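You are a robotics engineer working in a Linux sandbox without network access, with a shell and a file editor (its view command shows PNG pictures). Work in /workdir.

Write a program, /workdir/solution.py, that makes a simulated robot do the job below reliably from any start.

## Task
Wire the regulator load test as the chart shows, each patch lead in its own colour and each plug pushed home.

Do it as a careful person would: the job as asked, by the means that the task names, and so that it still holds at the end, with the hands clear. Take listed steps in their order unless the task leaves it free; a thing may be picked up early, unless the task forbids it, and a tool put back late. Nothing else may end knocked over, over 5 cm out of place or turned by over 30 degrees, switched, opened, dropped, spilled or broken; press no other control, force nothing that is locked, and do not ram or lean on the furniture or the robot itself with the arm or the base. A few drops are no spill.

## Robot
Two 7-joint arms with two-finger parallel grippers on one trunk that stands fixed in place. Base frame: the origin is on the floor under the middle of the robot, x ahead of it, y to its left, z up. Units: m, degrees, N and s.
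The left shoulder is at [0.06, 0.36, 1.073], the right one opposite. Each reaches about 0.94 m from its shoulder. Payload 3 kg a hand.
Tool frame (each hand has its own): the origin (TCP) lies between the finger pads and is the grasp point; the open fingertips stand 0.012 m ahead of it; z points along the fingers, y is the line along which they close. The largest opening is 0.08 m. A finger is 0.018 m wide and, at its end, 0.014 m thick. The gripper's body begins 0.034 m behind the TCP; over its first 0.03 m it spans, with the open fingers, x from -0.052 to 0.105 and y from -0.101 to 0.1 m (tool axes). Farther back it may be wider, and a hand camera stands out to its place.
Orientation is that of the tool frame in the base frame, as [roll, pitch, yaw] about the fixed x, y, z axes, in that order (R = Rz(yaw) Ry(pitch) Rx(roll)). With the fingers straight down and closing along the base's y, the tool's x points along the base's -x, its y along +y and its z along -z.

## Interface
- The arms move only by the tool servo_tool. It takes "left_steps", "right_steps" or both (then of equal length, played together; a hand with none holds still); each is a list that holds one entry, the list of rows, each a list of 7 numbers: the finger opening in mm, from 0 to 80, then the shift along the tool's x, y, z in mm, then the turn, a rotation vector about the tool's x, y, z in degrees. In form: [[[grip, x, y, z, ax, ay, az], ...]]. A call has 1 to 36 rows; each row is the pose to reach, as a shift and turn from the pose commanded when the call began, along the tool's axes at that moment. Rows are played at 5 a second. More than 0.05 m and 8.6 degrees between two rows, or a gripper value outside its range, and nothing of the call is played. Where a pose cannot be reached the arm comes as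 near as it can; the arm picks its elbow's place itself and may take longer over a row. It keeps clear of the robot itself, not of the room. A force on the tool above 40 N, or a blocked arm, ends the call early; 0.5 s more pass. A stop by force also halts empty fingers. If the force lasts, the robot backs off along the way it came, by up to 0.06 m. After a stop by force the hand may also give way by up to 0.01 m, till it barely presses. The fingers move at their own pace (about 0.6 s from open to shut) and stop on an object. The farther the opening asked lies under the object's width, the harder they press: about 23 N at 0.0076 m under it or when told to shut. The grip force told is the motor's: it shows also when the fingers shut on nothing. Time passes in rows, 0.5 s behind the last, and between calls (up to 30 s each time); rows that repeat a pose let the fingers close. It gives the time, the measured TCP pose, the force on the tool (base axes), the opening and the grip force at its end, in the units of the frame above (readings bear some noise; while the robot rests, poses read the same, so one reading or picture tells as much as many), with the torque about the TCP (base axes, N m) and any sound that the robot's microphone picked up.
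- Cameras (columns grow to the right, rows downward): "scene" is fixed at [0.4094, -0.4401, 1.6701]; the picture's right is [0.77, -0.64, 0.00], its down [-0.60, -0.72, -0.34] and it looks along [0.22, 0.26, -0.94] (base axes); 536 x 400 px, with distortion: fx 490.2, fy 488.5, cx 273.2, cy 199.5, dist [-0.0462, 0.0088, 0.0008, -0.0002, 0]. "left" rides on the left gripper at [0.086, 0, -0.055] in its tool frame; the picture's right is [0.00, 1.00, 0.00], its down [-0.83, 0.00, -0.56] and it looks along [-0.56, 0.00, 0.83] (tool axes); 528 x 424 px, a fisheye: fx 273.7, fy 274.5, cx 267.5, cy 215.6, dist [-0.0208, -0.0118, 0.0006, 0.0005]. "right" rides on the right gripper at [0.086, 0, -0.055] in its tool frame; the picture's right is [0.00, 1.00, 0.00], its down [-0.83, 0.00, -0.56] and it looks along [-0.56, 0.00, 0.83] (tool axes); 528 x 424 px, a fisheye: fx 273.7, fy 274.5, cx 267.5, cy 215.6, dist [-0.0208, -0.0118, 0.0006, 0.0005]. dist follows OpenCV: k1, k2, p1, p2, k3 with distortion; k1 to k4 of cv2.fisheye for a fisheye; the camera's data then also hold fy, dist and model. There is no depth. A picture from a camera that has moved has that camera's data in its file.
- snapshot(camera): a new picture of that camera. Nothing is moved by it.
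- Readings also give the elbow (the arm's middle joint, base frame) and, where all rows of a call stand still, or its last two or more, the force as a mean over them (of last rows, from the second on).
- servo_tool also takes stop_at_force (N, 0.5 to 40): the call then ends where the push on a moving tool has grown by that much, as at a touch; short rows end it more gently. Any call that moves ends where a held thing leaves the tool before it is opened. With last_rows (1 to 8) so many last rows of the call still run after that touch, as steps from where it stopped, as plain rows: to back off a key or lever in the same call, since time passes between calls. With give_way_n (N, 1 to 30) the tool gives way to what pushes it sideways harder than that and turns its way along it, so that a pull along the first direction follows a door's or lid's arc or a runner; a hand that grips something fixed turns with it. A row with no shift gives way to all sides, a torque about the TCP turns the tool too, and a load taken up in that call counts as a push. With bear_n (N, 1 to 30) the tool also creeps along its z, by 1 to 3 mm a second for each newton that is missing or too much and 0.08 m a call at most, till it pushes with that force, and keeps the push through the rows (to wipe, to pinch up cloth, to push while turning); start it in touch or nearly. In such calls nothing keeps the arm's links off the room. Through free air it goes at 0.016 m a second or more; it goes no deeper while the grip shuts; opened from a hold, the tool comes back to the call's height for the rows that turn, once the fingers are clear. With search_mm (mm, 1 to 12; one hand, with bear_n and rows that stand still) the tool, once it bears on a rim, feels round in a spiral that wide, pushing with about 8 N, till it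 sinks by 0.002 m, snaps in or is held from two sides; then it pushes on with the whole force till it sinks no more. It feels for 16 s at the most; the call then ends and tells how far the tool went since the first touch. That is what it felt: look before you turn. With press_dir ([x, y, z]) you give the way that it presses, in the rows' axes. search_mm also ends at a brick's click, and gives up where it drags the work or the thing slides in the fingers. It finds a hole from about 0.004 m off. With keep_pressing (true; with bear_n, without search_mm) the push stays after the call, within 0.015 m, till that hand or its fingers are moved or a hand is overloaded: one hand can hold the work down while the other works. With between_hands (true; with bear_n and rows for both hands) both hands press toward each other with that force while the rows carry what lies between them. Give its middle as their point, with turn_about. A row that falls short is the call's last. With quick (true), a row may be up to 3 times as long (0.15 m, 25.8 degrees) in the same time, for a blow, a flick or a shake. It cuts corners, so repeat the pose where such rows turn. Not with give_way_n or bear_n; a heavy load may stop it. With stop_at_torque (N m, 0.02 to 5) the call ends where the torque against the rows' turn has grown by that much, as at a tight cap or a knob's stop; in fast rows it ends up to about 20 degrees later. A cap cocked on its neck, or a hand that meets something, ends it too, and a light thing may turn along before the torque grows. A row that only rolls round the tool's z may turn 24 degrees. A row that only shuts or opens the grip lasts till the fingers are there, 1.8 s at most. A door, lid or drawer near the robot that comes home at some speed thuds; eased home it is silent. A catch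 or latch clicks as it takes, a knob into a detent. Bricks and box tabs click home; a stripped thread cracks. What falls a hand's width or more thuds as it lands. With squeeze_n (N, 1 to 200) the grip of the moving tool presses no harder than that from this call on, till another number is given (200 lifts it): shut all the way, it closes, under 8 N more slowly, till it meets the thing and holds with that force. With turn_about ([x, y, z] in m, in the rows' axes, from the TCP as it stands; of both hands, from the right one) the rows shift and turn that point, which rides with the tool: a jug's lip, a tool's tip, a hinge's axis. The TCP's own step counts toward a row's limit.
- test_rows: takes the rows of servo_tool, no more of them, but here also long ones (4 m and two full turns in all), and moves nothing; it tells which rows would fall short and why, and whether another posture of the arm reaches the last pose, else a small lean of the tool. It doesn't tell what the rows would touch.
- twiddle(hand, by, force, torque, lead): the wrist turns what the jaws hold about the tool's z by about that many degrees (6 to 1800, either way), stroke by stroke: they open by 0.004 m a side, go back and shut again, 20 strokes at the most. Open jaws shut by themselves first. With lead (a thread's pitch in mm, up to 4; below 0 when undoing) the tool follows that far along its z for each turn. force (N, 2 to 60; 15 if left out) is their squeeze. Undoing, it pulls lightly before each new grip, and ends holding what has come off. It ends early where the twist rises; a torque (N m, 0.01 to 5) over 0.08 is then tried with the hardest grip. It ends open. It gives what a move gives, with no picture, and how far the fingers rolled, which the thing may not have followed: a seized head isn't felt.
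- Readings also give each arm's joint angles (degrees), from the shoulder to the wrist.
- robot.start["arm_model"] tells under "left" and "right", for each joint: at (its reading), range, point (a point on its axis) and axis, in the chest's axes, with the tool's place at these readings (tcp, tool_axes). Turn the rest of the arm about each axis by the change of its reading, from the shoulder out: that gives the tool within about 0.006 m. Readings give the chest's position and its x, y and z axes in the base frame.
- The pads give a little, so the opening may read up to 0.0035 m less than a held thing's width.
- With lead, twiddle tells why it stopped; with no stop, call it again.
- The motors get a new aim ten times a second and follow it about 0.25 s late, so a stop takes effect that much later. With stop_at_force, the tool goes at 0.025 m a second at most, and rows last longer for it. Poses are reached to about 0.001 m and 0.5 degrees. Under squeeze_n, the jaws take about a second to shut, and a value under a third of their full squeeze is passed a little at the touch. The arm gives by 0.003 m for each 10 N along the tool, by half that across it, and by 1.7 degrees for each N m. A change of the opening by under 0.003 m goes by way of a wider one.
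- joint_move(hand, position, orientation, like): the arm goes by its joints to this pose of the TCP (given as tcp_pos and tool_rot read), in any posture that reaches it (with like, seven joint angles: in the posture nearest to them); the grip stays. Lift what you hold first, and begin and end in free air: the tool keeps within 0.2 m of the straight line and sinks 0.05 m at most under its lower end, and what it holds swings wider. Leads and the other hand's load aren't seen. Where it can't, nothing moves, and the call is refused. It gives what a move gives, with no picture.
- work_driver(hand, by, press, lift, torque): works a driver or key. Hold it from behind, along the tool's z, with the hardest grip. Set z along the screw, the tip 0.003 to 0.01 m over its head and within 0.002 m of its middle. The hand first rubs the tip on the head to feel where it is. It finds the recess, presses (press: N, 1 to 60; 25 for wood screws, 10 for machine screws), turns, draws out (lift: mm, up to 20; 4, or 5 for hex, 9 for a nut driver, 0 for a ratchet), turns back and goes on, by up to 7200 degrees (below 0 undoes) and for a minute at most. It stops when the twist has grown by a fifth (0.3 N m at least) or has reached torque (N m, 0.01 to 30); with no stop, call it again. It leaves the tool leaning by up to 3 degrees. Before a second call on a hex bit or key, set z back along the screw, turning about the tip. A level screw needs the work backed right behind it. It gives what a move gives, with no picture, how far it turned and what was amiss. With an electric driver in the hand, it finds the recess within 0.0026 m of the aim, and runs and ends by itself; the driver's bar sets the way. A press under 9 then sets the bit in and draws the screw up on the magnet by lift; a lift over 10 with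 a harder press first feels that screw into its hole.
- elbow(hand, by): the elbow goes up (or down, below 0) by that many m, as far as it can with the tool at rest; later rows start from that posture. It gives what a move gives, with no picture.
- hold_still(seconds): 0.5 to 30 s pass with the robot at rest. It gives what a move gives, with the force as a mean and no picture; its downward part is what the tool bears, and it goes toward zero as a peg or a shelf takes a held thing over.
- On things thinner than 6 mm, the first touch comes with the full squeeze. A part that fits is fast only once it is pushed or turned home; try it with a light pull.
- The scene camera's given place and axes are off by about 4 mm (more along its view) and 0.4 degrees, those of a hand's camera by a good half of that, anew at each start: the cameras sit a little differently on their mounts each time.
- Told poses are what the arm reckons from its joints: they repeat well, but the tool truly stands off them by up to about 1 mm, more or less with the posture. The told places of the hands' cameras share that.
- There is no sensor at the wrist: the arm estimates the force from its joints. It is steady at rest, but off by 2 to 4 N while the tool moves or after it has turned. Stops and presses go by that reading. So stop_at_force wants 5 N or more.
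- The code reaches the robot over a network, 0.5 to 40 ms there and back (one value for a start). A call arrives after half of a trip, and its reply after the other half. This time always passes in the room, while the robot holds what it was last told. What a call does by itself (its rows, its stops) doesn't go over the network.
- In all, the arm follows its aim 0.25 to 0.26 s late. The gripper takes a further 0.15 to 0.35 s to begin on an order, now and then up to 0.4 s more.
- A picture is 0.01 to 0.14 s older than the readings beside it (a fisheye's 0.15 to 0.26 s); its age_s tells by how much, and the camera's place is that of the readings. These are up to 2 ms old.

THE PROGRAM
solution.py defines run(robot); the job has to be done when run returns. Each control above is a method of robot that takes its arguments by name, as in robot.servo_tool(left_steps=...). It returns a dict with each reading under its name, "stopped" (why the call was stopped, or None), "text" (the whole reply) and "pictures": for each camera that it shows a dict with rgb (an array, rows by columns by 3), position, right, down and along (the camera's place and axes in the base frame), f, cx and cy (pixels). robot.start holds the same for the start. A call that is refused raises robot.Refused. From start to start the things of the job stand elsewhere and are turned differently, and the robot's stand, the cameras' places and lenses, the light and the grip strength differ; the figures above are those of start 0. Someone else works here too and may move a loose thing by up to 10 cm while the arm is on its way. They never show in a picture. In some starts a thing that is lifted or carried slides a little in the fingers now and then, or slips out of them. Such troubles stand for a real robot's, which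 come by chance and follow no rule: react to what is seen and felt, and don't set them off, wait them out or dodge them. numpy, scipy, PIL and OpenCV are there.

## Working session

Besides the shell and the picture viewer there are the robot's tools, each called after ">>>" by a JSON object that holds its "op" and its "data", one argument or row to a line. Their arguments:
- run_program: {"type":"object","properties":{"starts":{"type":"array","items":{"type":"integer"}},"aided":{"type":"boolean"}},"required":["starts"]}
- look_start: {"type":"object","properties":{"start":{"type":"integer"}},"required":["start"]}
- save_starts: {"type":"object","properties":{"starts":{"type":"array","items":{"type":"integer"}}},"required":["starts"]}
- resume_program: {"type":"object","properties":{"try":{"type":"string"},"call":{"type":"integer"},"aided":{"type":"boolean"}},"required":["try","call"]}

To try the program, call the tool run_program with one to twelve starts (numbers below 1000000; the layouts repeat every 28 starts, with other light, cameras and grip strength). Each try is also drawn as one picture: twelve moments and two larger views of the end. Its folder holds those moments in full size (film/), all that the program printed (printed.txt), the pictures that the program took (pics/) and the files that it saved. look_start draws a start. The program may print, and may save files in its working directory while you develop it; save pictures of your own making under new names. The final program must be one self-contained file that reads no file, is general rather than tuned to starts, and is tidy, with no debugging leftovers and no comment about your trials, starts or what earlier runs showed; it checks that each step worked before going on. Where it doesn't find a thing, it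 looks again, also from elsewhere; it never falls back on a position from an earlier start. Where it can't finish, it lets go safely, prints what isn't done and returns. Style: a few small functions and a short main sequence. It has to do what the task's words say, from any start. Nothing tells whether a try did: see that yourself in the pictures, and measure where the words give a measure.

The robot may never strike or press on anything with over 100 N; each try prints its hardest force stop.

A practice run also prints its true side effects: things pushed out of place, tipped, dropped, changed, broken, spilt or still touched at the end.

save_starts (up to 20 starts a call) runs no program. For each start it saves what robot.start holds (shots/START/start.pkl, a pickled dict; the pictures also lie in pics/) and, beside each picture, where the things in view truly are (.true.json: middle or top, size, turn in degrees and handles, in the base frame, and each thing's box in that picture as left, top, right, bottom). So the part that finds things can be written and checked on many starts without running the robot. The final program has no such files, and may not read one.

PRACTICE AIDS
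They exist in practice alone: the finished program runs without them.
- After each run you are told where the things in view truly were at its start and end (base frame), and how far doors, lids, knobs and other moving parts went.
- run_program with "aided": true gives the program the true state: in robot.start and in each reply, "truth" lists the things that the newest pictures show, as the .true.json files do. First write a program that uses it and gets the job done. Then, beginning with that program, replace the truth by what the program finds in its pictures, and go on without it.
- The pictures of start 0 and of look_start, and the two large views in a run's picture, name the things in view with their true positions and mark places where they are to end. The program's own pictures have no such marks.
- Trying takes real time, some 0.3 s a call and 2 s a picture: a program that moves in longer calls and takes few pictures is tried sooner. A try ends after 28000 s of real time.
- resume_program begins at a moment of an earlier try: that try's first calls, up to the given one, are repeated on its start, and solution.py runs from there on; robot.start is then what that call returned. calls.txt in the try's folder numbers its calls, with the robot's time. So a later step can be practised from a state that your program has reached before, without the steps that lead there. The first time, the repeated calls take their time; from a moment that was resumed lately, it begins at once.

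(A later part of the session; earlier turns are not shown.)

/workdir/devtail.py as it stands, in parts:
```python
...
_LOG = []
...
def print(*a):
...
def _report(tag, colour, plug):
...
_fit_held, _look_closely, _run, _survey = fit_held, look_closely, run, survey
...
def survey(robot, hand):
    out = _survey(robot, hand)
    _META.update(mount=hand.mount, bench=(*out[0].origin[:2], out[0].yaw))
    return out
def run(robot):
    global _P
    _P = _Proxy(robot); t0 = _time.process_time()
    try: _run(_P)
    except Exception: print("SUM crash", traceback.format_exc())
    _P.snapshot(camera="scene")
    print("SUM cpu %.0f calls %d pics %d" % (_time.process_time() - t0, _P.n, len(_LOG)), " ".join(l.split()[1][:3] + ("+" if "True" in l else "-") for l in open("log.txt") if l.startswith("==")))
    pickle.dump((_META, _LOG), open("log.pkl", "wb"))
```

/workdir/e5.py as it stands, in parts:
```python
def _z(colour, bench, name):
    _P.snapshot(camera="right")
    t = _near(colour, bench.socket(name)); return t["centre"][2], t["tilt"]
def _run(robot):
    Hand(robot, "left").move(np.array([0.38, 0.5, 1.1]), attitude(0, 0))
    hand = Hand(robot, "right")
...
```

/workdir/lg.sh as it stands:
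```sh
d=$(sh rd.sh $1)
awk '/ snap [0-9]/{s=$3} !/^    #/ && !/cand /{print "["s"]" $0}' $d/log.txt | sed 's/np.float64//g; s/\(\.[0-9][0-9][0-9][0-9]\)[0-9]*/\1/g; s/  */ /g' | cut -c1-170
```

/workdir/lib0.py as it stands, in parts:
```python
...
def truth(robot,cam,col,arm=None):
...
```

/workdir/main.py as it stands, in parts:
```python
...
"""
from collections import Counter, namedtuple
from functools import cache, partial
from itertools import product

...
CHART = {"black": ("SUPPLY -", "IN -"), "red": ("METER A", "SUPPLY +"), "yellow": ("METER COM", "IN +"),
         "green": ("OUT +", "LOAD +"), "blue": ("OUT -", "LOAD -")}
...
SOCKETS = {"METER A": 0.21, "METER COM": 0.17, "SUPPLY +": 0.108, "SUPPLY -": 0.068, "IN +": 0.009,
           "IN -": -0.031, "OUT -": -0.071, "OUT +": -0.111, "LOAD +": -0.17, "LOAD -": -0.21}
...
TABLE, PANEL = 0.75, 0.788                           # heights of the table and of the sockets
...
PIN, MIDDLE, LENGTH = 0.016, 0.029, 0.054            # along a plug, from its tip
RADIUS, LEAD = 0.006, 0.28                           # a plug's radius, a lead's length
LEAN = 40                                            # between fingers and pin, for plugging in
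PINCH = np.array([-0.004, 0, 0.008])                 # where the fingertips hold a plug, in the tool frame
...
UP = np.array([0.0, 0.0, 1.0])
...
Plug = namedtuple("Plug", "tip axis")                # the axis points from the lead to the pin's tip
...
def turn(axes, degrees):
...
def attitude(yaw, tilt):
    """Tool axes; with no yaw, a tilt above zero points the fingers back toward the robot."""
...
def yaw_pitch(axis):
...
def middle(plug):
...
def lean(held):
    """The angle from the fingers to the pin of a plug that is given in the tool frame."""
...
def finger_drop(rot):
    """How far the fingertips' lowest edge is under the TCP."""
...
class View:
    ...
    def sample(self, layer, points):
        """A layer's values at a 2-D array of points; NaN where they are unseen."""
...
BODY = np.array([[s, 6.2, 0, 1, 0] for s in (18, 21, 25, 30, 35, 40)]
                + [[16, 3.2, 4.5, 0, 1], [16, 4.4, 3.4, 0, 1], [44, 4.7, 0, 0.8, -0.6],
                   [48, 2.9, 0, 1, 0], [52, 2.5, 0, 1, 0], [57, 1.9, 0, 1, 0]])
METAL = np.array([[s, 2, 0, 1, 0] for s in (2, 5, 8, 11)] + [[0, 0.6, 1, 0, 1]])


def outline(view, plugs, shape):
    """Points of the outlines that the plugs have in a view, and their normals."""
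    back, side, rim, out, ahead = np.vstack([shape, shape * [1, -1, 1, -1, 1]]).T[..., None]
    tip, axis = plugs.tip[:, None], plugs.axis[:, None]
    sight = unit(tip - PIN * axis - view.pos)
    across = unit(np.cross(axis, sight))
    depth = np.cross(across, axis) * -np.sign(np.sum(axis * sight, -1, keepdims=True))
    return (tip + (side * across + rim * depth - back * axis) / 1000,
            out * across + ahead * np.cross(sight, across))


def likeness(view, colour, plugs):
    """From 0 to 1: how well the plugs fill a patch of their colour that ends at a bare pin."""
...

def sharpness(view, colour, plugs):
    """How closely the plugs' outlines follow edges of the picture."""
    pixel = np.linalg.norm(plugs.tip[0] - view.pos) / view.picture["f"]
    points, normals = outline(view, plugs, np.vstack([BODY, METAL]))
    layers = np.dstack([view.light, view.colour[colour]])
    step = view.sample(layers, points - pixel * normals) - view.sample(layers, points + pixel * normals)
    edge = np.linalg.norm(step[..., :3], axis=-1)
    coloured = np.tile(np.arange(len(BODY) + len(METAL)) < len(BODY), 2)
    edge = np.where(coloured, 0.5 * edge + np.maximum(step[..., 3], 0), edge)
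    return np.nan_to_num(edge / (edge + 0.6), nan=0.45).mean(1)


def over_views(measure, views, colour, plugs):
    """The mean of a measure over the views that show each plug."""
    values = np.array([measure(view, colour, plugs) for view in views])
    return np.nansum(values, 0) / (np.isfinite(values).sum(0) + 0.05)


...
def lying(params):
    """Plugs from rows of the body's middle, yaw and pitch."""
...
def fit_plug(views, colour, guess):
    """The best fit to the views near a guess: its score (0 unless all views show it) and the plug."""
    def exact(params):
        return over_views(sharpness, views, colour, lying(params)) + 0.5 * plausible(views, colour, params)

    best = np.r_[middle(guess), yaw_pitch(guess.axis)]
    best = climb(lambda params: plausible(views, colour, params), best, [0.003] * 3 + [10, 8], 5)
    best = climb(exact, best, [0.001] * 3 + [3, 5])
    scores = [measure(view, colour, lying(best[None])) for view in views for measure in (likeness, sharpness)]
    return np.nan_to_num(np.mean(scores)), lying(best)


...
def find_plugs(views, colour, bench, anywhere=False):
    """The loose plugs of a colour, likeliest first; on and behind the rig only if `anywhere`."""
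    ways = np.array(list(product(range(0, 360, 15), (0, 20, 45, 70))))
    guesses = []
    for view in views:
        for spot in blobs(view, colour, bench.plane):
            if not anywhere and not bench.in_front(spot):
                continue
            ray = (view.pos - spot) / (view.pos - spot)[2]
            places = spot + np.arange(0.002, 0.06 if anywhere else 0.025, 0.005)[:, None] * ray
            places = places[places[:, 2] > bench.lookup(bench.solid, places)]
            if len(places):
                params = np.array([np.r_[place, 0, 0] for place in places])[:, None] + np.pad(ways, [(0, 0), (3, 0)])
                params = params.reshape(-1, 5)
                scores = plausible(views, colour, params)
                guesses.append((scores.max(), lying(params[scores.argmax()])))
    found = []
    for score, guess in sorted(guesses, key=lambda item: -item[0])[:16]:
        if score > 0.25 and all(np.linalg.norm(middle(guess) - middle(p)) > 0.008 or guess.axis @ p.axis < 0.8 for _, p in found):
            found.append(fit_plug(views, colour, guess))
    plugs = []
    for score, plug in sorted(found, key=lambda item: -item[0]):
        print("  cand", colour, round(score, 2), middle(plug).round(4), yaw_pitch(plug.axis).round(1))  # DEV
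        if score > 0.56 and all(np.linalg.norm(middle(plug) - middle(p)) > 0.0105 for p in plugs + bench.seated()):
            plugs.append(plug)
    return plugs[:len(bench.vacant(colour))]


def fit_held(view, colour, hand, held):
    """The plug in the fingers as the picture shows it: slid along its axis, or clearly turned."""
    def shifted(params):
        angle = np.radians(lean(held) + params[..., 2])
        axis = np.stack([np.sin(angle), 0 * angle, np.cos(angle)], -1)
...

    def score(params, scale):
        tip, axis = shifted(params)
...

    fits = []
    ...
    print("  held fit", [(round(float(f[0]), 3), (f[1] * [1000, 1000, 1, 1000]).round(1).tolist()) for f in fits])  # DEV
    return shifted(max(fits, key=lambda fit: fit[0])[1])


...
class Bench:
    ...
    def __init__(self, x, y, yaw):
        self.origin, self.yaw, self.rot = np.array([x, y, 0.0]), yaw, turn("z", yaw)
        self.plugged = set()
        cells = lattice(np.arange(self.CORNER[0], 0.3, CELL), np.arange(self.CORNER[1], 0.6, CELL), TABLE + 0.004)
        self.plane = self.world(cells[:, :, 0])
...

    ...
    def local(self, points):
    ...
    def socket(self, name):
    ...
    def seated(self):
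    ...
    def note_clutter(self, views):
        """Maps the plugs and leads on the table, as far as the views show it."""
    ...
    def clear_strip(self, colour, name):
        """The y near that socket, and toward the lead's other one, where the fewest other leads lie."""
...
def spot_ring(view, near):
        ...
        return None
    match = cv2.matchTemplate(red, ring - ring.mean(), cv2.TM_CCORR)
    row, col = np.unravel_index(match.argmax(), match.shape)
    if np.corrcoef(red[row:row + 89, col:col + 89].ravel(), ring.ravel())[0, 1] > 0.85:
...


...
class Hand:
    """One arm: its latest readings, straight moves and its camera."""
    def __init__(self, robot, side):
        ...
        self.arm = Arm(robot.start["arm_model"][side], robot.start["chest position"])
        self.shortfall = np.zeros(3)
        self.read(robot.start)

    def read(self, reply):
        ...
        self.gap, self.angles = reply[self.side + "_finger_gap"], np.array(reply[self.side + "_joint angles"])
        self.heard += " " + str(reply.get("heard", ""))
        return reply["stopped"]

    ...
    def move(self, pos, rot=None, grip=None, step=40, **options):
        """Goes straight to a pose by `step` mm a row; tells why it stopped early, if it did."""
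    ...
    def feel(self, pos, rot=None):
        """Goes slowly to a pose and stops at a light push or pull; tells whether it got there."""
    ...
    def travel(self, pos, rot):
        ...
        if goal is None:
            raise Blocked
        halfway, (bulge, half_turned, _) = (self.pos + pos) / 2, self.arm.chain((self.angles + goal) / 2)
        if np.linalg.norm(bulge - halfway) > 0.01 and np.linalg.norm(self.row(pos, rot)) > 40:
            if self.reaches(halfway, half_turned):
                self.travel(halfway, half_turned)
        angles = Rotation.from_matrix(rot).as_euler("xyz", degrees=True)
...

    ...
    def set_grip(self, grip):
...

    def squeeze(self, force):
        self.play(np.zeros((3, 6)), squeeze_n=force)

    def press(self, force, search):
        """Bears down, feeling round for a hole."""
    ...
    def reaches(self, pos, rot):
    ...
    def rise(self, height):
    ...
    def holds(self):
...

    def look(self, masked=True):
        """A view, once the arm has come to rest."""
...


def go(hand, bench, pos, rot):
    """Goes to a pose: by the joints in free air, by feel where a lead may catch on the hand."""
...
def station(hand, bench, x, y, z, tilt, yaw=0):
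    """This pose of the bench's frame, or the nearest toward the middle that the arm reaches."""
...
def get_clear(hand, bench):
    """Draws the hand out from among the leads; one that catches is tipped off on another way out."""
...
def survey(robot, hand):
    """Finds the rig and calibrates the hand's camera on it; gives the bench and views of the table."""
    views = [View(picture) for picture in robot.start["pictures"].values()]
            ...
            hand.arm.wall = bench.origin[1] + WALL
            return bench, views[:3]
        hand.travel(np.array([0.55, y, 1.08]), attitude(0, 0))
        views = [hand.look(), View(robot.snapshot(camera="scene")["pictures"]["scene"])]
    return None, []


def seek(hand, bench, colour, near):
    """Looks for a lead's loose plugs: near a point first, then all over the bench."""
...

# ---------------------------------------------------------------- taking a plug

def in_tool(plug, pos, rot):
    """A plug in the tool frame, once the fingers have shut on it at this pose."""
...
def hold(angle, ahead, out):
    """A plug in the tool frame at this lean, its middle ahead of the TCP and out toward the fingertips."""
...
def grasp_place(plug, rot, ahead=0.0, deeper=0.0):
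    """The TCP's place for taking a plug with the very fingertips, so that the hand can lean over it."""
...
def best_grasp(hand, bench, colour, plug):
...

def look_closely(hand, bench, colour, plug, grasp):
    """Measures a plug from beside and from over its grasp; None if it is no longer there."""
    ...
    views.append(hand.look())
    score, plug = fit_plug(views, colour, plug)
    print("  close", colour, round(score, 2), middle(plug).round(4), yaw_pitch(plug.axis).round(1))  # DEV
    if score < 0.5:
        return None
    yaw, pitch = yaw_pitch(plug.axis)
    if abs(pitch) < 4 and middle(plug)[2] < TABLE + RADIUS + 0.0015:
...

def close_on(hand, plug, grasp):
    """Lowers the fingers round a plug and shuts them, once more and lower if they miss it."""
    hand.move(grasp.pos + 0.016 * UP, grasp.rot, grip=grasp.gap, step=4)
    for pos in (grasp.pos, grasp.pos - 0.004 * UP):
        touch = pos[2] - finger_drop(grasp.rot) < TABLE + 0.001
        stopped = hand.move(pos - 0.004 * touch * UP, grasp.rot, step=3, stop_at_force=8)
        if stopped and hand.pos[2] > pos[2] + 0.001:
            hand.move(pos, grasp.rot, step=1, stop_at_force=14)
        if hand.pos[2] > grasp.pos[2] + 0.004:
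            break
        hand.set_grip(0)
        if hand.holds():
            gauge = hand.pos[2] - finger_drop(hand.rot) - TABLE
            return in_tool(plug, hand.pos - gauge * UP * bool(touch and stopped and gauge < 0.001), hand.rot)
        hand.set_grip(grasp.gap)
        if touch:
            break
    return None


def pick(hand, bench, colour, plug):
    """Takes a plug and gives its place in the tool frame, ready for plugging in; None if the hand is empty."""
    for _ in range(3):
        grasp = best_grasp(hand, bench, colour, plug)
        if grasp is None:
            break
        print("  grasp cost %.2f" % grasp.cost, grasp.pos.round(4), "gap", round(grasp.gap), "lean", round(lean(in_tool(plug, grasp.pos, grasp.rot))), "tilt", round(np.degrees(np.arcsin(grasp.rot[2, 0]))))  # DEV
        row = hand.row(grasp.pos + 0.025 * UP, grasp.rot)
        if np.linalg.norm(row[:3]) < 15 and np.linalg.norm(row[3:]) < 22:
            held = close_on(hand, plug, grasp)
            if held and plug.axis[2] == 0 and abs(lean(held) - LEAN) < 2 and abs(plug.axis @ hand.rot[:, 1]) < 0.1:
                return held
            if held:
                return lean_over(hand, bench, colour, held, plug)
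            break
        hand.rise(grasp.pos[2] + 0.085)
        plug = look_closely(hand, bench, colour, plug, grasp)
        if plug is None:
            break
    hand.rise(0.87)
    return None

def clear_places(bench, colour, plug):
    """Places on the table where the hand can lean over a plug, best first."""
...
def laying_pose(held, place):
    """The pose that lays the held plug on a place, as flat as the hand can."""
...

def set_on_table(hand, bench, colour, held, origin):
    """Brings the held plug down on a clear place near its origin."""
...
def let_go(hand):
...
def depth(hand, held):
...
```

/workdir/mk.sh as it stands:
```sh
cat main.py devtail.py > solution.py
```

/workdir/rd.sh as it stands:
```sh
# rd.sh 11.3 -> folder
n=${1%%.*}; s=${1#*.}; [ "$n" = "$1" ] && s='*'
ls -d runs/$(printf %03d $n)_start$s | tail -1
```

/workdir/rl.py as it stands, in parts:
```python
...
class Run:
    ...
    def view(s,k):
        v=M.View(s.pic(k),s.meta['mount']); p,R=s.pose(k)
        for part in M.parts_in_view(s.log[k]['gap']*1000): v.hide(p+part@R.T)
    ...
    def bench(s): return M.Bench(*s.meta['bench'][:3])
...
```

```bash
cd /workdir; sh lg.sh 19.19 | grep -A8 "cand yellow" | head -5; grep -n "yellow" runs/019_start19/log.txt | cut -c1-150 | head -24; grep -n "yellow" runs/019_start1/log.txt | cut -c1-150 | tail -8
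```

```text
260:  cand yellow 0.65 [ 0.6122 -0.0102  0.7555] [35.5 -2.3]
261:  cand yellow 0.65 [ 0.6123 -0.0102  0.7555] [35.6 -2.2]
262:  cand yellow 0.65 [ 0.6122 -0.0102  0.7555] [35.6 -2.4]
263:  cand yellow 0.44 [ 0.6196 -0.004   0.7557] [-135.     3.4]
264:  cand yellow 0.0 [0.5859 0.0253 0.7553] [36.3 -1. ]
265:  cand yellow 0.0 [0.593  0.0307 0.756 ] [-134.7    4.5]
266:  cand yellow 0.0 [0.5859 0.0253 0.7553] [36.3 -1.4]
267:  cand yellow 0.0 [0.5958 0.0335 0.7556] [-134.3    2.8]
275:  cand yellow 0.76 [ 0.6118 -0.01    0.7555] [35.8 -1.8]
276:  cand yellow 0.76 [ 0.6118 -0.0099  0.7555] [35.9 -1.9]
277:  cand yellow 0.76 [0.5854 0.0251 0.7563] [36.  -2.5]
278:  cand yellow 0.76 [0.5854 0.0251 0.7563] [36.  -2.2]
279:  cand yellow 0.5 [0.5871 0.0258 0.7563] [-149.6   -5.9]
280:  cand yellow 0.49 [ 0.6138 -0.0082  0.7554] [-136.     0.3]
281:  cand yellow 0.47 [ 0.6139 -0.0086  0.755 ] [-143.3    0. ]
282:  cand yellow 0.46 [ 0.6188 -0.0048  0.7551] [-134.2    0.4]
283:  cand yellow 0.45 [0.5923 0.0309 0.7561] [-134.3    0.7]
294:  close yellow 0.75 [ 0.6117 -0.0103  0.7559] [36.5 -0.4]
295:  TRUE far yellow err [-0.9  2.9 -0.4] pitch -1.8 true 0 yaw 35.8 true 37
296:  TRUE close yellow err [-1.   2.5  0. ] pitch 0.0 true 0 yaw 36.5 true 37
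246:  cand yellow 0.0 [0.4835 0.0909 0.755 ] [ 1.771e+02 -1.000e-01]
247:  cand yellow 0.0 [0.4687 0.0489 0.755 ] [178.6  -0. ]
248:  cand yellow 0.0 [0.4686 0.0484 0.755 ] [162.3   0. ]
249:  cand yellow 0.0 [0.4835 0.091  0.755 ] [177.1   0. ]
250:  cand yellow 0.0 [0.4757 0.0476 0.755 ] [1.768e+02 1.000e-01]
251:  cand yellow 0.0 [0.4665 0.0491 0.755 ] [-11.2  -0. ]
252:  cand yellow 0.0 [0.5178 0.0815 0.7577] [164.2  -8.9]
253:  cand yellow 0.0 [0.5553 0.0749 0.7599] [  0.5 -17.2]
```

```bash
cd /workdir && sed -n 296,335p runs/019_start19/log.txt | sed 's/,//g' | cut -c1-175
```

```text
  TRUE close yellow err [-1.   2.5  0. ] pitch 0.0 true 0 yaw 36.5 true 37
  grasp cost 3.62 [ 0.608  -0.0107  0.765 ] gap 34 lean 70 tilt 20
    #202 t267 servo [0.6079 -0.0107 0.7807] [180.0 -19.8 -173.5] F [1.6 1.2 -0.7] gap 0.0348 q [23 51 10 84 1 64 23]    
    #203 t268 servo [0.6077 -0.0108 0.7705] [180.0 -19.9 -173.6] F [0.2 -2.2 0.9] gap 0.0348 q [23 52 9 83 0 64 23] {'stop_at_force': 8}  stopped in row 7 (right hand): the fo
    #204 t270 servo [0.6078 -0.0104 0.7701] [-179.7 -19.8 -173.9] F [-4.8 -2.5 10.9] gap 0.0348 q [23 52 9 83 0 64 24] {'stop_at_force': 14}   
    #205 t276 servo [0.6085 -0.0104 0.8697] [-179.9 -20.3 -173.6] F [0.0 2.4 1.1] gap 0.0348 q [22 43 10 84 1 72 24] {'stop_at_force': 10}   
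  cand green 0.76 [ 0.6522 -0.132   0.756 ] [-21.4   0. ]
  cand green 0.74 [ 0.6689 -0.091   0.7562] [-22.2  -0.7]
  cand green 0.55 [ 0.6534 -0.1327  0.7563] [151.5  -1.4]
  cand green 0.51 [ 0.7268 -0.0823  0.7558] [86.6 -0.3]
  cand green 0.49 [ 0.7296 -0.072   0.7558] [-107.9    1.4]
  cand green 0.46 [ 0.7181 -0.0389  0.7644] [-55.8 -29.3]
  cand green 0.45 [ 0.7294 -0.0697  0.7561] [95.5  0.7]
    #206 t280 joint [0.6322 -0.0721 0.9409] [179.7 -5.0 -179.8] F [0.2 2.0 0.8] gap 0.0348 q [20 26 7 101 -1 57 27]    
    #207 t281 servo [0.6322 -0.0719 0.9404] [179.7 -5.0 -179.7] F [0.7 2.0 1.0] gap 0.0794 q [20 26 7 101 -1 57 27]    
    #208 t282 hold_ [0.6323 -0.072 0.9401] [179.7 -5.0 -179.7] F [0.3 2.3 1.0] gap 0.0794 q [20 26 7 101 -1 57 27] {'seconds': 0.6}   
    #209 snap 27
    #210 t284 joint [0.6324 -0.1924 0.9403] [179.7 -4.9 -179.8] F [1.7 2.0 1.3] gap 0.0794 q [12 19 4 112 0 54 16]    
    #211 t285 hold_ [0.6324 -0.1926 0.9401] [179.7 -5.0 -179.7] F [2.1 1.5 1.6] gap 0.0794 q [12 19 4 112 0 54 16] {'seconds': 0.6}   
    #212 snap 28
  cand green 0.75 [ 0.6701 -0.0899  0.7557] [-23.3  -3.2]
  cand green 0.72 [ 0.6555 -0.1185  0.7562] [-36.2  -5.2]
  cand green 0.58 [ 0.7215 -0.0424  0.7582] [-70.6  -9.6]
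  cand green 0.58 [ 0.7215 -0.0423  0.7581] [-70.9  -9.2]
  cand green 0.58 [ 0.7216 -0.0423  0.7579] [-71.2  -8.9]
  cand green 0.58 [ 0.7166 -0.0429  0.7653] [-97.   25.9]
  cand green 0.57 [ 0.7211 -0.042   0.7586] [-86.3  12.8]
  cand green 0.53 [ 0.7248 -0.0512  0.7591] [120.6  14.7]
  cand green 0.51 [ 0.7174 -0.0863  0.7728] [156.9  48.2]
  cand green 0.48 [ 0.7242 -0.0911  0.7582] [ 77.6 -11.4]
  cand green 0.47 [ 0.6787 -0.0929  0.7556] [166.8   2.9]
  cand green 0.46 [ 0.6618 -0.1245  0.7562] [134.3   6. ]
  grasp cost 1.07 [ 0.6716 -0.0905  0.767 ] gap 18 lean 73 tilt 20
    #213 t289 servo [0.6324 -0.1926 0.9401] [179.7 -5.0 -179.7] F [1.6 2.1 1.7] gap 0.0029 q [12 19 4 112 0 54 16]    
    #214 t290 joint [0.6319 -0.1831 0.8521] [180.0 -19.9 156.5] F [0.3 -0.9 1.3] gap 0.0029 q [-1 35 16 102 3 60 36]    
    #215 t291 hold_ [0.6318 -0.1829 0.852] [179.9 -19.9 156.7] F [0.2 -0.5 1.5] gap 0.0029 q [-1 35 16 103 3 60 36] {'seconds': 0.6}   
    #216 snap 29
    #217 t294 joint [0.6717 -0.0903 0.8367] [179.9 -19.9 156.7] F [-1.1 2.3 0.1] gap 0.0029 q [10 47 14 84 4 65 42]    
    #218 t297 servo [0.6715 -0.0902 0.7927] [179.9 -19.9 156.7] F [0.9 -1.4 0.8] gap 0.0444 q [10 51 13 83 4 62 41] {'stop_at_force': 10}   
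    #219 t298 hold_ [0.6716 -0.0903 0.7926] [179.9 -19.9 156.7] F [1.1 -1.9 0.6] gap 0.0444 q [10 51 13 83 4 62 41] {'seconds': 0.6}   
```

```bash
cd /workdir && cat > ed.py <<'E'
"""Small editing helpers for main.py."""
class Ed:
    def __init__(s,f='main.py'): s.f=f; s.s=open(f).read()
    def rep(s,a,b,n=1):
        assert s.s.count(a)>=1,a
        if n==1: assert s.s.count(a)==1,(a,s.s.count(a))
        s.s=s.s.replace(a,b)
    def between(s,a,b,new):
        i=s.s.index(a); j=s.s.index(b,i) if b else len(s.s)
        s.s=s.s[:i]+new+s.s[j:]
    def save(s): open(s.f,'w').write(s.s)
E
python3 - <<'E'
from ed import Ed
e=Ed()
e.rep('''its score (0 unless all views show it)''','''its score (0 unless two views show it)''')
e.rep('''    scores = [measure(view, colour, lying(best[None])) for view in views for measure in (likeness, sharpness)]
    return np.nan_to_num(np.mean(scores)), lying(best)
''','''    scores = np.ravel([match(view, colour, lying(best[None])) for view in views])
    return np.nanmean(scores) if np.isfinite(scores).sum() > 1 else 0, lying(best)
''')
e.rep('''def over_views(''','''def match(view, colour, plugs):
    return (likeness(view, colour, plugs) + sharpness(view, colour, plugs)) / 2


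def over_views(''')
e.rep("    match = cv2.matchTemplate(red, ring - ring.mean(), cv2.TM_CCORR)\n    row, col = np.unravel_index(match.argmax(), match.shape)","    fits = cv2.matchTemplate(red, ring - ring.mean(), cv2.TM_CCORR)\n    row, col = np.unravel_index(fits.argmax(), fits.shape)")
e.save()
E
cat > t13.py <<'E'
"""Visual seating check against truth."""
import sys,numpy as np, main as M
from main import *
from rl import Run
def seating(view,colour,socket):
    out=np.arange(-0.003,0.012,0.0002)
    plugs=Plug(socket+(out-PIN)[:,None]*UP,np.tile(-UP,(len(out),1)))
    SH=np.array([[s,6.0,0,1,0] for s in (19,24,30,36,40)]+[[16,1.5,5.8,0,1],[16,3.2,5,0,1],[16,4.6,3.8,0,1],[43,5.4,0,.8,-.6],[44,4.7,0,.8,-.6],[45,4.0,0,.8,-.6],[48,2.9,0,1,0]])
    pixel=np.linalg.norm(socket-view.pos)/view.picture['f']
    pts,n=outline(view,plugs,SH)
    layers=np.dstack([view.light,view.colour[colour]])
    step=view.sample(layers,pts-pixel*n)-view.sample(layers,pts+pixel*n)
    edge=0.5*np.linalg.norm(step[...,:3],axis=-1)+np.maximum(step[...,3],0)
    sc=(edge/(edge+0.6)).mean(1)
    fill=view.sample(view.colour[colour],(socket+np.array([[0.014],[0.019],[0.024]])*UP)[None]).mean()
    if np.isnan(sc).any(): return None
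    return out[sc.argmax()],sc.max(),fill
col={n:c for c,e in CHART.items() for n in e}
R={}
for a in sys.argv[1].split(','):
    r=Run(a); b=r.bench()
    for k,l in enumerate(r.log[:-1]):
        p=b.local(np.array(l['pos'])); tilt=-l['rot'][1]
        kind='near' if tilt<-25 and l['gap']>0.015 else 'seek' if p[2]>0.93 and k>7 else None
        if not kind: continue
        v=r.view(k)
        for n in SOCKETS:
            if abs(SOCKETS[n]-p[1])>0.11: continue
            z=[t['centre'][2] for t in l['truth'] if t['name']==col[n]+' patch plug' and np.linalg.norm(b.socket(n)[:2]-t['centre'][:2])<0.005]
            s=seating(v,col[n],b.socket(n))
            if s: R.setdefault((kind,n,bool(z)),[]).append(((s[0]-(z[0]-0.799 if z else 0))*1000,s[1],s[2]))
for kind in ('near','seek'):
  for n in SOCKETS:
    A=np.array(R.get((kind,n,True),[[0,0,0]])); B=np.array(R.get((kind,n,False),[[0,0,0]]))
    print(kind,n,len(A),'err',np.percentile(A[:,0],[0,10,50,90,100]).round(1),'score',np.percentile(A[:,1],[0,50]).round(2),np.percentile(B[:,1],[50,100]).round(2),'fill',np.percentile(A[:,2],[0,50]).round(2),np.percentile(B[:,2],[50,100]).round(2))
E
python3 - <<'E'
import re
s=open('rl.py').read()
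s=s.replace("s.meta['mount']); p,R","s.meta['mount'][:6]); p,R")
open('rl.py','w').write(s)
E
python3 t13.py 13.1,13.2,13.5,13.10,13.19
```

```text
near METER A 5 err [-0.8 -0.6 -0.2  0.   0. ] score [0.59 0.67] [0.21 0.28] fill [1.3 1.3] [0.   0.93]
near METER COM 10 err [-1.6 -1.1 -0.3  0.   0.4] score [0.31 0.58] [0.25 0.27] fill [1.3 1.3] [0.45 0.72]
near SUPPLY + 7 err [-0.6 -0.6 -0.2  0.2  0.6] score [0.51 0.64] [0.21 0.29] fill [0.9 1.3] [0. 0.]
near SUPPLY - 11 err [-1.4 -0.8  0.2  0.6  0.6] score [0.63 0.74] [0.25 0.37] fill [1.93 2.41] [0.05 0.81]
near IN + 15 err [-0.8  0.   0.2  0.6  0.6] score [0.56 0.65] [0.2  0.27] fill [1.3 1.3] [0. 0.]
near IN - 15 err [-0.4 -0.4  0.   0.6  1. ] score [0.68 0.74] [0.33 0.35] fill [2.04 2.31] [0.12 0.16]
near OUT - 6 err [-0.2 -0.1  0.   0.3  0.4] score [0.57 0.68] [0.18 0.22] fill [1.28 1.3 ] [0.   0.39]
near OUT + 5 err [-0.4  0.1  1.   1.4  1.4] score [0.41 0.58] [0.2  0.28] fill [1.29 1.3 ] [0.  1.1]
near LOAD + 6 err [0.8 0.8 0.8 1.  1. ] score [0.61 0.64] [0.19 0.24] fill [1.28 1.3 ] [0.   0.06]
near LOAD - 8 err [-0.2  0.1  0.5  0.7  0.8] score [0.54 0.66] [0.2  0.25] fill [1.3 1.3] [0.   0.04]
seek METER A 6 err [-1.4 -1.3 -0.9 -0.3 -0.2] score [0.56 0.65] [0.32 0.37] fill [1.3 1.3] [0.   0.09]
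seek METER COM 14 err [1.4 1.9 3.4 4.5 9.6] score [0.35 0.44] [0.3  0.36] fill [1.27 1.3 ] [1.3 1.3]
seek SUPPLY + 19 err [-3.8 -3.6 -1.  -0.2  0.8] score [0.55 0.64] [0.31 0.37] fill [1.3 1.3] [0. 0.]
seek SUPPLY - 25 err [-1.6 -1.2  0.4  3.1  6.4] score [0.6 0.7] [0.34 0.42] fill [1.91 2.53] [0.55 1.46]
seek IN + 47 err [0.  0.3 1.  2.8 4.2] score [0.5  0.61] [0.22 0.3 ] fill [1.3 1.3] [0. 0.]
seek IN - 74 err [-2.  -1.2 -0.4  0.4  2.6] score [0.68 0.78] [0.38 0.4 ] fill [2.41 2.69] [0.27 0.29]
seek OUT - 30 err [-1.  -0.6  0.2  0.6  1.6] score [0.61 0.71] [0.24 0.29] fill [1.3 1.3] [0. 0.]
seek OUT + 20 err [0.4 1.  2.  2.6 3.8] score [0.41 0.48] [0.21 0.37] fill [1.3 1.3] [0.58 0.91]
seek LOAD + 9 err [2.  2.  2.4 2.5 2.8] score [0.55 0.63] [0.25 0.29] fill [1.3 1.3] [0. 0.]
seek LOAD - 16 err [-1.  -0.7 -0.3  0.3  0.6] score [0.68 0.71] [0.29 0.32] fill [1.3 1.3] [0. 0.]
```

```bash
cd /workdir && python3 - <<'E'
from ed import Ed
e=Ed()
e.rep("from collections import Counter, namedtuple\n","from collections import Counter, namedtuple\nfrom contextlib import suppress\n")
# pictures
e.rep('''METAL = np.array([[s, 2, 0, 1, 0] for s in (2, 5, 8, 11)] + [[0, 0.6, 1, 0, 1]])
''','''WHOLE = np.vstack([BODY, [[s, 2, 0, 1, 0] for s in (2, 5, 8, 11)], [0, 0.6, 1, 0, 1]])
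SEATED = np.vstack([BODY[:-2], [16, 1.5, 5.8, 0, 1], [43, 5.4, 0, 0.8, -0.6], [45, 4, 0, 0.8, -0.6]])
''')
e.rep("def sharpness(view, colour, plugs):","def sharpness(view, colour, plugs, shape=WHOLE):")
e.rep("outline(view, plugs, np.vstack([BODY, METAL]))","outline(view, plugs, shape)")
e.rep("np.tile(np.arange(len(BODY) + len(METAL)) < len(BODY), 2)","np.tile(shape[:, 0] >= 1000 * PIN, 2)")
e.rep("0.06 if anywhere else 0.025","0.1 if anywhere else 0.025")
e.rep('''        if score > 0.56 and all(np.linalg.norm(middle(plug) - middle(p)) > 0.0105 for p in plugs + bench.seated()):
''','''        known = plugs + bench.seated() + bench.passed_over[colour]
        if score > 0.56 and all(np.linalg.norm(middle(plug) - middle(p)) > 0.0105 for p in known):
''')
e.rep('''def fit_held(view, colour, hand, held):
    """The plug in the fingers as the picture shows it: slid along its axis, or clearly turned."""
''','''def fit_held(view, colour, hand):
    """The score and place of the plug in the fingers: slid along its axis, or clearly turned."""
    held = hand.held

''')
e.rep('''    return shifted(max(fits, key=lambda fit: fit[0])[1])
''','''    quality, best = max(fits, key=lambda fit: fit[0])
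    return quality, shifted(best)


def seating(views, colour, socket):
    """How far a plug of that colour stands out of the socket; None if the views show none in it."""
    out = np.arange(-0.002, 0.012, 0.0002)
    plugs = Plug(socket + (out - PIN)[:, None] * UP, np.tile(-UP, (len(out), 1)))
    views = sorted(views, key=lambda view: np.linalg.norm(view.pos - socket))[:2]
    scores = np.mean([sharpness(view, colour, plugs, SEATED) for view in views], 0)
    spine = socket + np.array([[[0.014], [0.019], [0.024]]]) * UP
    filled = np.mean([np.minimum(view.sample(view.colour[colour], spine), 1) for view in views])
    print("  seating", colour, round(scores.max(), 2), round(filled, 2), round(out[scores.argmax()] * 1000, 1))  # DEV
    return None if scores.max() < 0.33 or filled < 0.45 else out[scores.argmax()]
''')
e.rep('''        self.plugged = set()
''','''        self.plugged, self.passed_over = set(), {colour: [] for colour in CHART}
        self.last_seen = {colour: self.origin for colour in CHART}
''')
# hand
e.rep('''        self.shortfall = np.zeros(3)
        self.read(robot.start)''','''        self.shortfall, self.tare, self.held = np.zeros(3), np.zeros(3), None
        self.read(robot.start)''')
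e.rep('''        self.heard += " " + str(reply.get("heard", ""))''','''        self.force = np.array(reply[self.side + "_contact_force"])
        self.heard += " " + str(reply.get("heard", ""))''')
e.rep('''    def look(self, masked=True):''','''    def depth(self):
        """How far the held plug's tip is under the sockets' rims."""
        return PANEL - (self.pos + self.rot @ self.held.tip)[2]

    def look(self, masked=True):''')
e.rep('''            return
    raise Blocked


def look_from''','''            return
    if hand.move(*station(hand, bench, -0.14, y, 0.95, 0), step=4, stop_at_force=25):
        raise Blocked


def look_from''')
e.between("def seek(","# ---------------------------------------------------------------- taking",'''def seek(hand, bench, colour):
    """Yields sightings of a lead's loose plugs: near its last place first, then all over the bench."""
    first = np.clip(bench.local(bench.last_seen[colour])[1], -0.18, 0.25)
    for x, y, z in ((-0.13, first, 0.94), (-0.15, -0.17, 0.97), (-0.15, 0.2, 0.97), (-0.2, 0, 0.97)):
        sides = sorted((y - 0.06, y + 0.06), key=lambda side: abs(side - bench.local(hand.pos)[1]))
        views = [look_from(hand, bench, x, side, z) for side in sides]
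        bench.note_clutter(views)
        yield find_plugs(views, colour, bench)
        views.append(look_from(hand, bench, -0.02, y, 0.99, 15))
        yield find_plugs(views, colour, bench, anywhere=True)
    bench.passed_over[colour].clear()


''')
e.between("def close_on(","def clear_places(",'''def close_on(hand, plug, grasp):
    """Lowers the fingers round a plug and shuts them, once more and lower if they miss it."""
    hand.move(grasp.pos + 0.016 * UP, grasp.rot, grip=grasp.gap, step=4)
    for pos in (grasp.pos, grasp.pos - 0.004 * UP):
        touch = pos[2] - finger_drop(grasp.rot) < TABLE + 0.001
        stopped = hand.move(pos - 0.004 * touch * UP, grasp.rot, step=3, stop_at_force=8)
        if stopped and hand.pos[2] > pos[2] + 0.001:
            hand.move(pos, grasp.rot, step=1, stop_at_force=14)
        if hand.pos[2] > grasp.pos[2] + 0.004:
            break
        hand.set_grip(0)
        if hand.holds():
            gauge = hand.pos[2] - finger_drop(hand.rot) - TABLE
            hand.held = in_tool(plug, hand.pos - gauge * UP * bool(touch and stopped and gauge < 0.001), hand.rot)
            return True
        hand.set_grip(grasp.gap)
        if touch:
            break
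    return False


def pick(hand, bench, colour, plug):
    """Takes a plug; tells whether it is now held ready for plugging in."""
    for _ in range(3):
        grasp = plug and best_grasp(hand, bench, colour, plug)
        if grasp is None:
            break
        print("  grasp cost %.2f" % grasp.cost, grasp.pos.round(4), "gap", round(grasp.gap), "lean", round(lean(in_tool(plug, grasp.pos, grasp.rot))), "tilt", round(np.degrees(np.arcsin(grasp.rot[2, 0]))))  # DEV
        row = hand.row(grasp.pos + 0.025 * UP, grasp.rot)
        if np.linalg.norm(row[:3]) < 15 and np.linalg.norm(row[3:]) < 22:
            if not close_on(hand, plug, grasp):
                break
            square = plug.axis[2] == 0 and abs(lean(hand.held) - LEAN) < 2 and abs(plug.axis @ hand.rot[:, 1]) < 0.1
            return square or lean_over(hand, bench, colour, plug)
        hand.rise(grasp.pos[2] + 0.085)
        plug = look_closely(hand, bench, colour, plug, grasp)
    return False


''')
e.between("def set_on_table(",None,'''def set_on_table(hand, bench, colour, origin):
    """Brings the held plug down on a clear place near its origin."""
    hand.rise(min(hand.pos[2] + 0.04, 0.87))
    poses = [laying_pose(hand.held, place) for place in clear_places(bench, colour, origin)[:200:8] + [origin]]
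    pos, rot = next(((pos, rot) for pos, rot in poses if hand.reaches(pos - 0.005 * UP, rot)), poses[-1])
    print("  lay", pos.round(3), Rotation.from_matrix(rot).as_euler("xyz", degrees=True).round())  # DEV
    over = np.r_[pos[:2], max(hand.pos[2], pos[2] + 0.03)]
    go(hand, bench, over, hand.rot if hand.reaches(over, hand.rot) else rot)
    go(hand, bench, pos + 0.025 * UP, rot)
    hand.feel(pos, rot)


def lean_over(hand, bench, colour, origin):
    """Holds the plug lightly on the table while the hand leans over its lead; tells whether it could.

    A plug that is held the wrong way round is only laid there.
    """
    set_on_table(hand, bench, colour, origin)
    held = hand.held
    if lean(held) < 0 or not hand.holds():
        hand.let_go()
        return False
    yaw = yaw_pitch(hand.rot @ held.axis)[0]
    rot = attitude(yaw, 90 - LEAN)
    spot = (hand.pos + hand.rot @ middle(held))[:2]
    pos = grasp_place(lying(np.r_[spot, TABLE + RADIUS, yaw, 0]), rot)
    hand.squeeze(3)
    hand.move(pos, rot, step=1)
    hand.move(pos - 0.004 * UP, rot, step=2, stop_at_force=8)
    hand.squeeze(200)
    needed = np.interp(lean(held), (LEAN, 70, 90, 120), (0.0086, 0.0117, 0.012, 0.015))
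    raised = max(needed - held.tip @ np.cross(held.axis, [0, 1, 0]), 0) + max(hand.pos[2] - pos[2] - 0.001, 0)
    plug = lying(np.r_[spot, TABLE + RADIUS + raised, yaw, -np.degrees(np.arctan(raised / 0.014))])
    hand.held = in_tool(plug, hand.pos, hand.rot)
    return hand.holds()


# ---------------------------------------------------------------- plugging in

def over_socket(bench, name, held, height, before=0.0):
    """The pose that holds the plug upright, its tip this far over and before a socket."""
    rot = attitude(bench.yaw, -min(lean(held), LEAN + 1))
    return bench.socket(name) + bench.rot @ [-before, 0, height] - rot @ held.tip, rot


def peck(hand, bench, name, before):
    """Lowers the pin gently, this far before the socket; tells how deep it got."""
    if hand.depth() > -0.002:
        hand.move(hand.pos + (hand.depth() + 0.004) * UP, step=5)
    for height in (0.005, 0.003):
        hand.move(*over_socket(bench, name, hand.held, height, before), step=5)
    hand.tare = hand.force
    hand.move(hand.pos - 0.011 * UP, step=2, stop_at_force=7)
    return hand.depth()


def find_hole(hand, bench, name):
    """Pecks along the line on which a plug can swing in the fingers, and feels round where it dips."""
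    depths = {}
    for before in np.array([0, -1, 1, -2, 2, -3, -4, 3, -5, -6]) * 0.0022:
        depths[before] = peck(hand, bench, name, before)
        deepest = max(depths, key=depths.get)
        on_panel = [depth for depth in depths.values() if depth > depths[deepest] - 0.0025]
        if depths[deepest] > min(0.0025, min(on_panel) + 0.0009):
            break
    else:
        deepest = -0.002
    print("  pecks", [round(float(d) * 1000, 1) for d in depths.values()])  # DEV
    if deepest != before:
        peck(hand, bench, name, deepest)
    if hand.depth() < 0.005:
        hand.press(6, 4)
        print("  searched", round(hand.depth() * 1000, 1))  # DEV
    return 0.0022 < hand.depth() < 0.0135 or "snap" in hand.heard


def straighten(hand, bench, name):
    """Stands a plug upright whose tip is in the socket, letting it swing in a light grip."""
    held, axis = hand.held, -UP @ hand.rot
    upright = Plug(held.tip + (held.tip - PINCH) @ held.axis * (axis - held.axis), axis)
    shift = (bench.socket(name) - hand.pos - hand.rot @ upright.tip) @ bench.rot[:, 0]
    if abs(shift) > 0.003:
        print("  straighten", round(shift * 1000, 1))  # DEV
        hand.held = upright
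        hand.squeeze(5)
        hand.move(hand.pos + shift * bench.rot[:, 0] - max(0.006 - hand.depth(), 0) * UP, step=0.5)
        hand.squeeze(200)


def push(hand):
    """Pushes the plug to its socket's bottom, yielding sideways lest it jam; tells whether it snapped."""
    for _ in range(16):
        *side, down = hand.force - hand.tare
        if hand.depth() > PIN + 0.005 or down > 16 and "snap" in hand.heard and np.hypot(*side) < 3:
            break
        shift = np.r_[np.clip(side, -8, 8) * 0.13, -np.clip((23 - down) / 5, 0, 2.5)]
        hand.move(hand.pos + shift / 1000, step=5)
    print("  pushed", _, round(hand.depth() * 1000, 1), (hand.force - hand.tare).round(1), hand.heard.split())  # DEV
    return "snap" in hand.heard


def regrip(hand, bench, name, sunk):
    """Takes a full hold of a plug that stands this deep in its socket; tells whether it is there."""
    held = hold(LEAN - 8, 0.005, 0.002)
    pos, rot = over_socket(bench, name, held, -sunk)
    hand.let_go()
    if np.linalg.norm(pos - hand.pos) > 0.03:
        for distance in (0.14, 0.03):
            go(hand, bench, pos - distance * rot[:, 2], rot)
    for _ in range(2):
        hand.feel(pos, rot)
    hand.tare, hand.held = hand.force, held
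    hand.set_grip(0)
    return hand.holds()


def leave(hand):
    """Lets go of a plug in its socket and backs off along the fingers, where no lead can hook them."""
    hand.let_go()
    hand.feel(hand.pos - 0.05 * hand.rot[:, 2])
    hand.look()  # DEV


def carry(hand, bench, colour, name):
    """Brings the held plug over its socket. A free lead goes over the others and lands on a clear strip."""
    hand.rise(0.82)
    x, y, _ = np.clip(bench.local(hand.pos), [-0.2, -0.25, 0], [-0.12, 0.25, 0])
    stops = [(x, y, 0.85)]
    if len(bench.vacant(colour)) == 2:
        strip = bench.clear_strip(colour, name)
        stops = [(-0.2, y, 1.03), (-0.2, strip, 1.03), (-0.2, strip, 0.89)]
    for stop in [(*stop, 10) for stop in stops] + [(-0.13, SOCKETS[name], 0.857, -15)]:
        go(hand, bench, *station(hand, bench, *stop))
        if not hand.holds():
            return
    go(hand, bench, *over_socket(bench, name, hand.held, 0.018))


def well_held(hand, colour):
    """Checks the plug's place in the fingers by a picture; tells whether it can be plugged in so."""
    score, held = fit_held(hand.look(masked=False), colour, hand)
    if score > 0.33:
        hand.held = held
    return score > 0.33 and abs(lean(held) - LEAN) < 20 and held.tip @ held.axis > 0.026


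def plug_in(hand, bench, colour, name):
    """Carries the held plug to its socket and seats it; if that fails, it stays in the hand."""
    carry(hand, bench, colour, name)
    hand.heard = hand.heard.replace("snap", "")
    for _ in range(2):
        if not (hand.holds() and well_held(hand, colour)):
            return
        if find_hole(hand, bench, name):
            straighten(hand, bench, name)
            if push(hand) or regrip(hand, bench, name, 0.011) and push(hand):
                bench.plugged.add(name)
                return leave(hand)
        hand.move(hand.pos + (hand.depth() + 0.018) * UP, step=5)


def inspect(hand, bench):
    """Looks along the sockets, strikes off plugs that have come out and pushes home those that stand out.

    Tells whether all was in order.
    """
    hand.heard, in_order = "", True
    views = [look_from(hand, bench, -0.15, y, 0.86, -25) for y in np.linspace(-0.2, 0.2, 5)]
    for colour, name in [(colour, name) for colour in CHART for name in CHART[colour] if name in bench.plugged]:
        out = seating(views, colour, bench.socket(name))
        if out is None:
            bench.plugged.remove(name)
        elif out > 0.002:
            if regrip(hand, bench, name, PIN - out):
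                push(hand)
            leave(hand)
            get_clear(hand, bench)
        in_order &= out is not None and out <= 0.002
    return in_order


# ---------------------------------------------------------------- the job

def socket_for(bench, colour, plug, plugs):
    """The left plug of a lead goes to its left socket, so that the lead isn't twisted."""
    vacant = bench.vacant(colour)
    left = np.cross(sum(p.axis for p in plugs), UP)
    return vacant[0] if all(middle(plug) @ left >= middle(p) @ left for p in plugs) else vacant[-1]


def choose(hand, bench, colour):
    """The loose plug of a lead that is easiest to take, and its socket; None if there is none."""
    for plugs in seek(hand, bench, colour):
        ranked = [(grasp.cost + 2 * abs(SOCKETS[socket_for(bench, colour, plug, plugs)]), k)
                  for k, plug in enumerate(plugs) if (grasp := best_grasp(hand, bench, colour, plug))]
        print(colour, "ranked", np.round(ranked, 2).tolist(), [(bench.local(middle(p)).round(3).tolist(), yaw_pitch(p.axis).round().tolist()) for p in plugs])  # DEV
        if ranked:
            plug = plugs[min(ranked)[1]]
            return plug, socket_for(bench, colour, plug, plugs)
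    return None


def advance(hand, bench, colour):
    """Takes one loose plug of a lead and plugs it in, or lays it better."""
    if choice := choose(hand, bench, colour):
        plug, name = choice
        bench.last_seen[colour] = middle(plug)
        if pick(hand, bench, colour, plug):
            bench.last_seen[colour] = bench.socket(name)
            plug_in(hand, bench, colour, name)
    else:
        start_over(hand, bench, colour)


def start_over(hand, bench, colour):
    """Draws a lead's one seated plug and plugs it in afresh, which lays the other end in the open."""
    for name in bench.plugged.intersection(CHART[colour]):
        there = regrip(hand, bench, name, PIN)
        bench.plugged.remove(name)
        if there:
            hand.move(hand.pos + 0.035 * UP, step=2)
            plug_in(hand, bench, colour, name)


def tidy_up(hand, bench, colour):
    """Leaves the hand clear of the leads and empty."""
    get_clear(hand, bench)
    if hand.held and hand.gap > 0.001:
        set_on_table(hand, bench, colour, lying(np.r_[hand.pos[:2], TABLE + RADIUS, bench.yaw, 0]))
    hand.let_go()
    get_clear(hand, bench)


def wire(hand, bench):
    """Works through the leads; one that keeps failing waits till the others have had their turn."""
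    tries = Counter()
    while todo := [colour for colour in CHART if bench.vacant(colour) and tries[colour] < 10]:
        colour = min(todo, key=lambda lead: tries[lead] // 7)
        tries[colour] += 1
        before = len(bench.plugged)  # DEV
        for step in (start_over if tries[colour] == 6 else advance, tidy_up):
            with suppress(Blocked):
                step(hand, bench, colour)
        print("==", colour, sorted(bench.plugged), len(bench.plugged) > before)  # DEV


def run(robot):
    Hand(robot, "left").move(np.array([0.38, 0.5, 1.1]), attitude(0, 0))
    hand = Hand(robot, "right")
    bench = survey(robot, hand)
    if bench is None:
        print("Not done: the test rig wasn't found.")
        return
    for _ in range(2):
        wire(hand, bench)
        with suppress(Blocked):
            if inspect(hand, bench):
                break
    with suppress(Blocked):
        go(hand, bench, *station(hand, bench, -0.2, 0, 0.95, -15))
    for colour in CHART:
        for name in bench.vacant(colour):
            print(f"Not done: the {colour} lead isn't plugged into {name}.")
''')
e.rep('''    def squeeze(self, force):''','''    def let_go(self):
        self.held = None
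        self.set_grip(20)

    def squeeze(self, force):''')
e.rep('''on it; gives the bench and views of the table."""''','''on it; gives the bench, or None."""''')
e.rep('''            return bench, views[:3]
''','''            bench.note_clutter(views[:3])
            for colour in CHART:
                for plug in find_plugs(views[:3], colour, bench)[:1]:
                    bench.last_seen[colour] = middle(plug)
            return bench
''')
e.rep("    return None, []\n","    return None\n")
e.rep('''    score, plug = fit_plug(views, colour, plug)
    print("  close", colour, round(score, 2), middle(plug).round(4), yaw_pitch(plug.axis).round(1))  # DEV
    if score < 0.5:
        return None
''','''    guess, (score, plug) = plug, fit_plug(views, colour, plug)
    print("  close", colour, round(score, 2), middle(plug).round(4), yaw_pitch(plug.axis).round(1))  # DEV
    if score < 0.5:
        bench.passed_over[colour].append(guess)
        return None
''')
e.save()
d=Ed('devtail.py')
d.between("def fit_held(view","def look_closely",'''def fit_held(view, colour, hand):
    out = _fit_held(view, colour, hand)
    _LOG[-1].update(held=tuple(hand.held), colour=colour)
    for tag, h in (("prior", hand.held), ("held", out[1])):
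        _report(tag, colour, Plug(hand.pos + hand.rot @ h.tip, hand.rot @ h.axis))
    return out
class Blocked(Exception):
    def __init__(s): print("  BLOCKED", [f.name for f in traceback.extract_stack()[-5:-1]])
''')
d.rep("bench=(*out[0].origin[:2], out[0].yaw)","bench=(*out.origin[:2], out.yaw)")
d.rep('''    _P.snapshot(camera="scene")
''','''    _P.snapshot(camera="right")
    print("SUM z", sorted(t["centre"][2] for t in _P.truth if t["centre"][2] != 0.799), len(_P.truth))
    _P.snapshot(camera="scene")
''')
d.save()
E
sh mk.sh; python3 -c "import solution"; python3 -m pyflakes main.py 2>/dev/null; cat tr.py | head -30
```

```text
import json,pickle,numpy as np
def truth(i):
    T={}
    for c in ['scene','left','right']:
        for t in json.load(open(f'shots/{i}/pics/000_{c}.true.json'))['things']:
            T[(t['name'],tuple(t.get('centre',t.get('top',[0]))))]=t
    return list(T.values())
def start(i): return pickle.load(open(f'shots/{i}/start.pkl','rb'))
```

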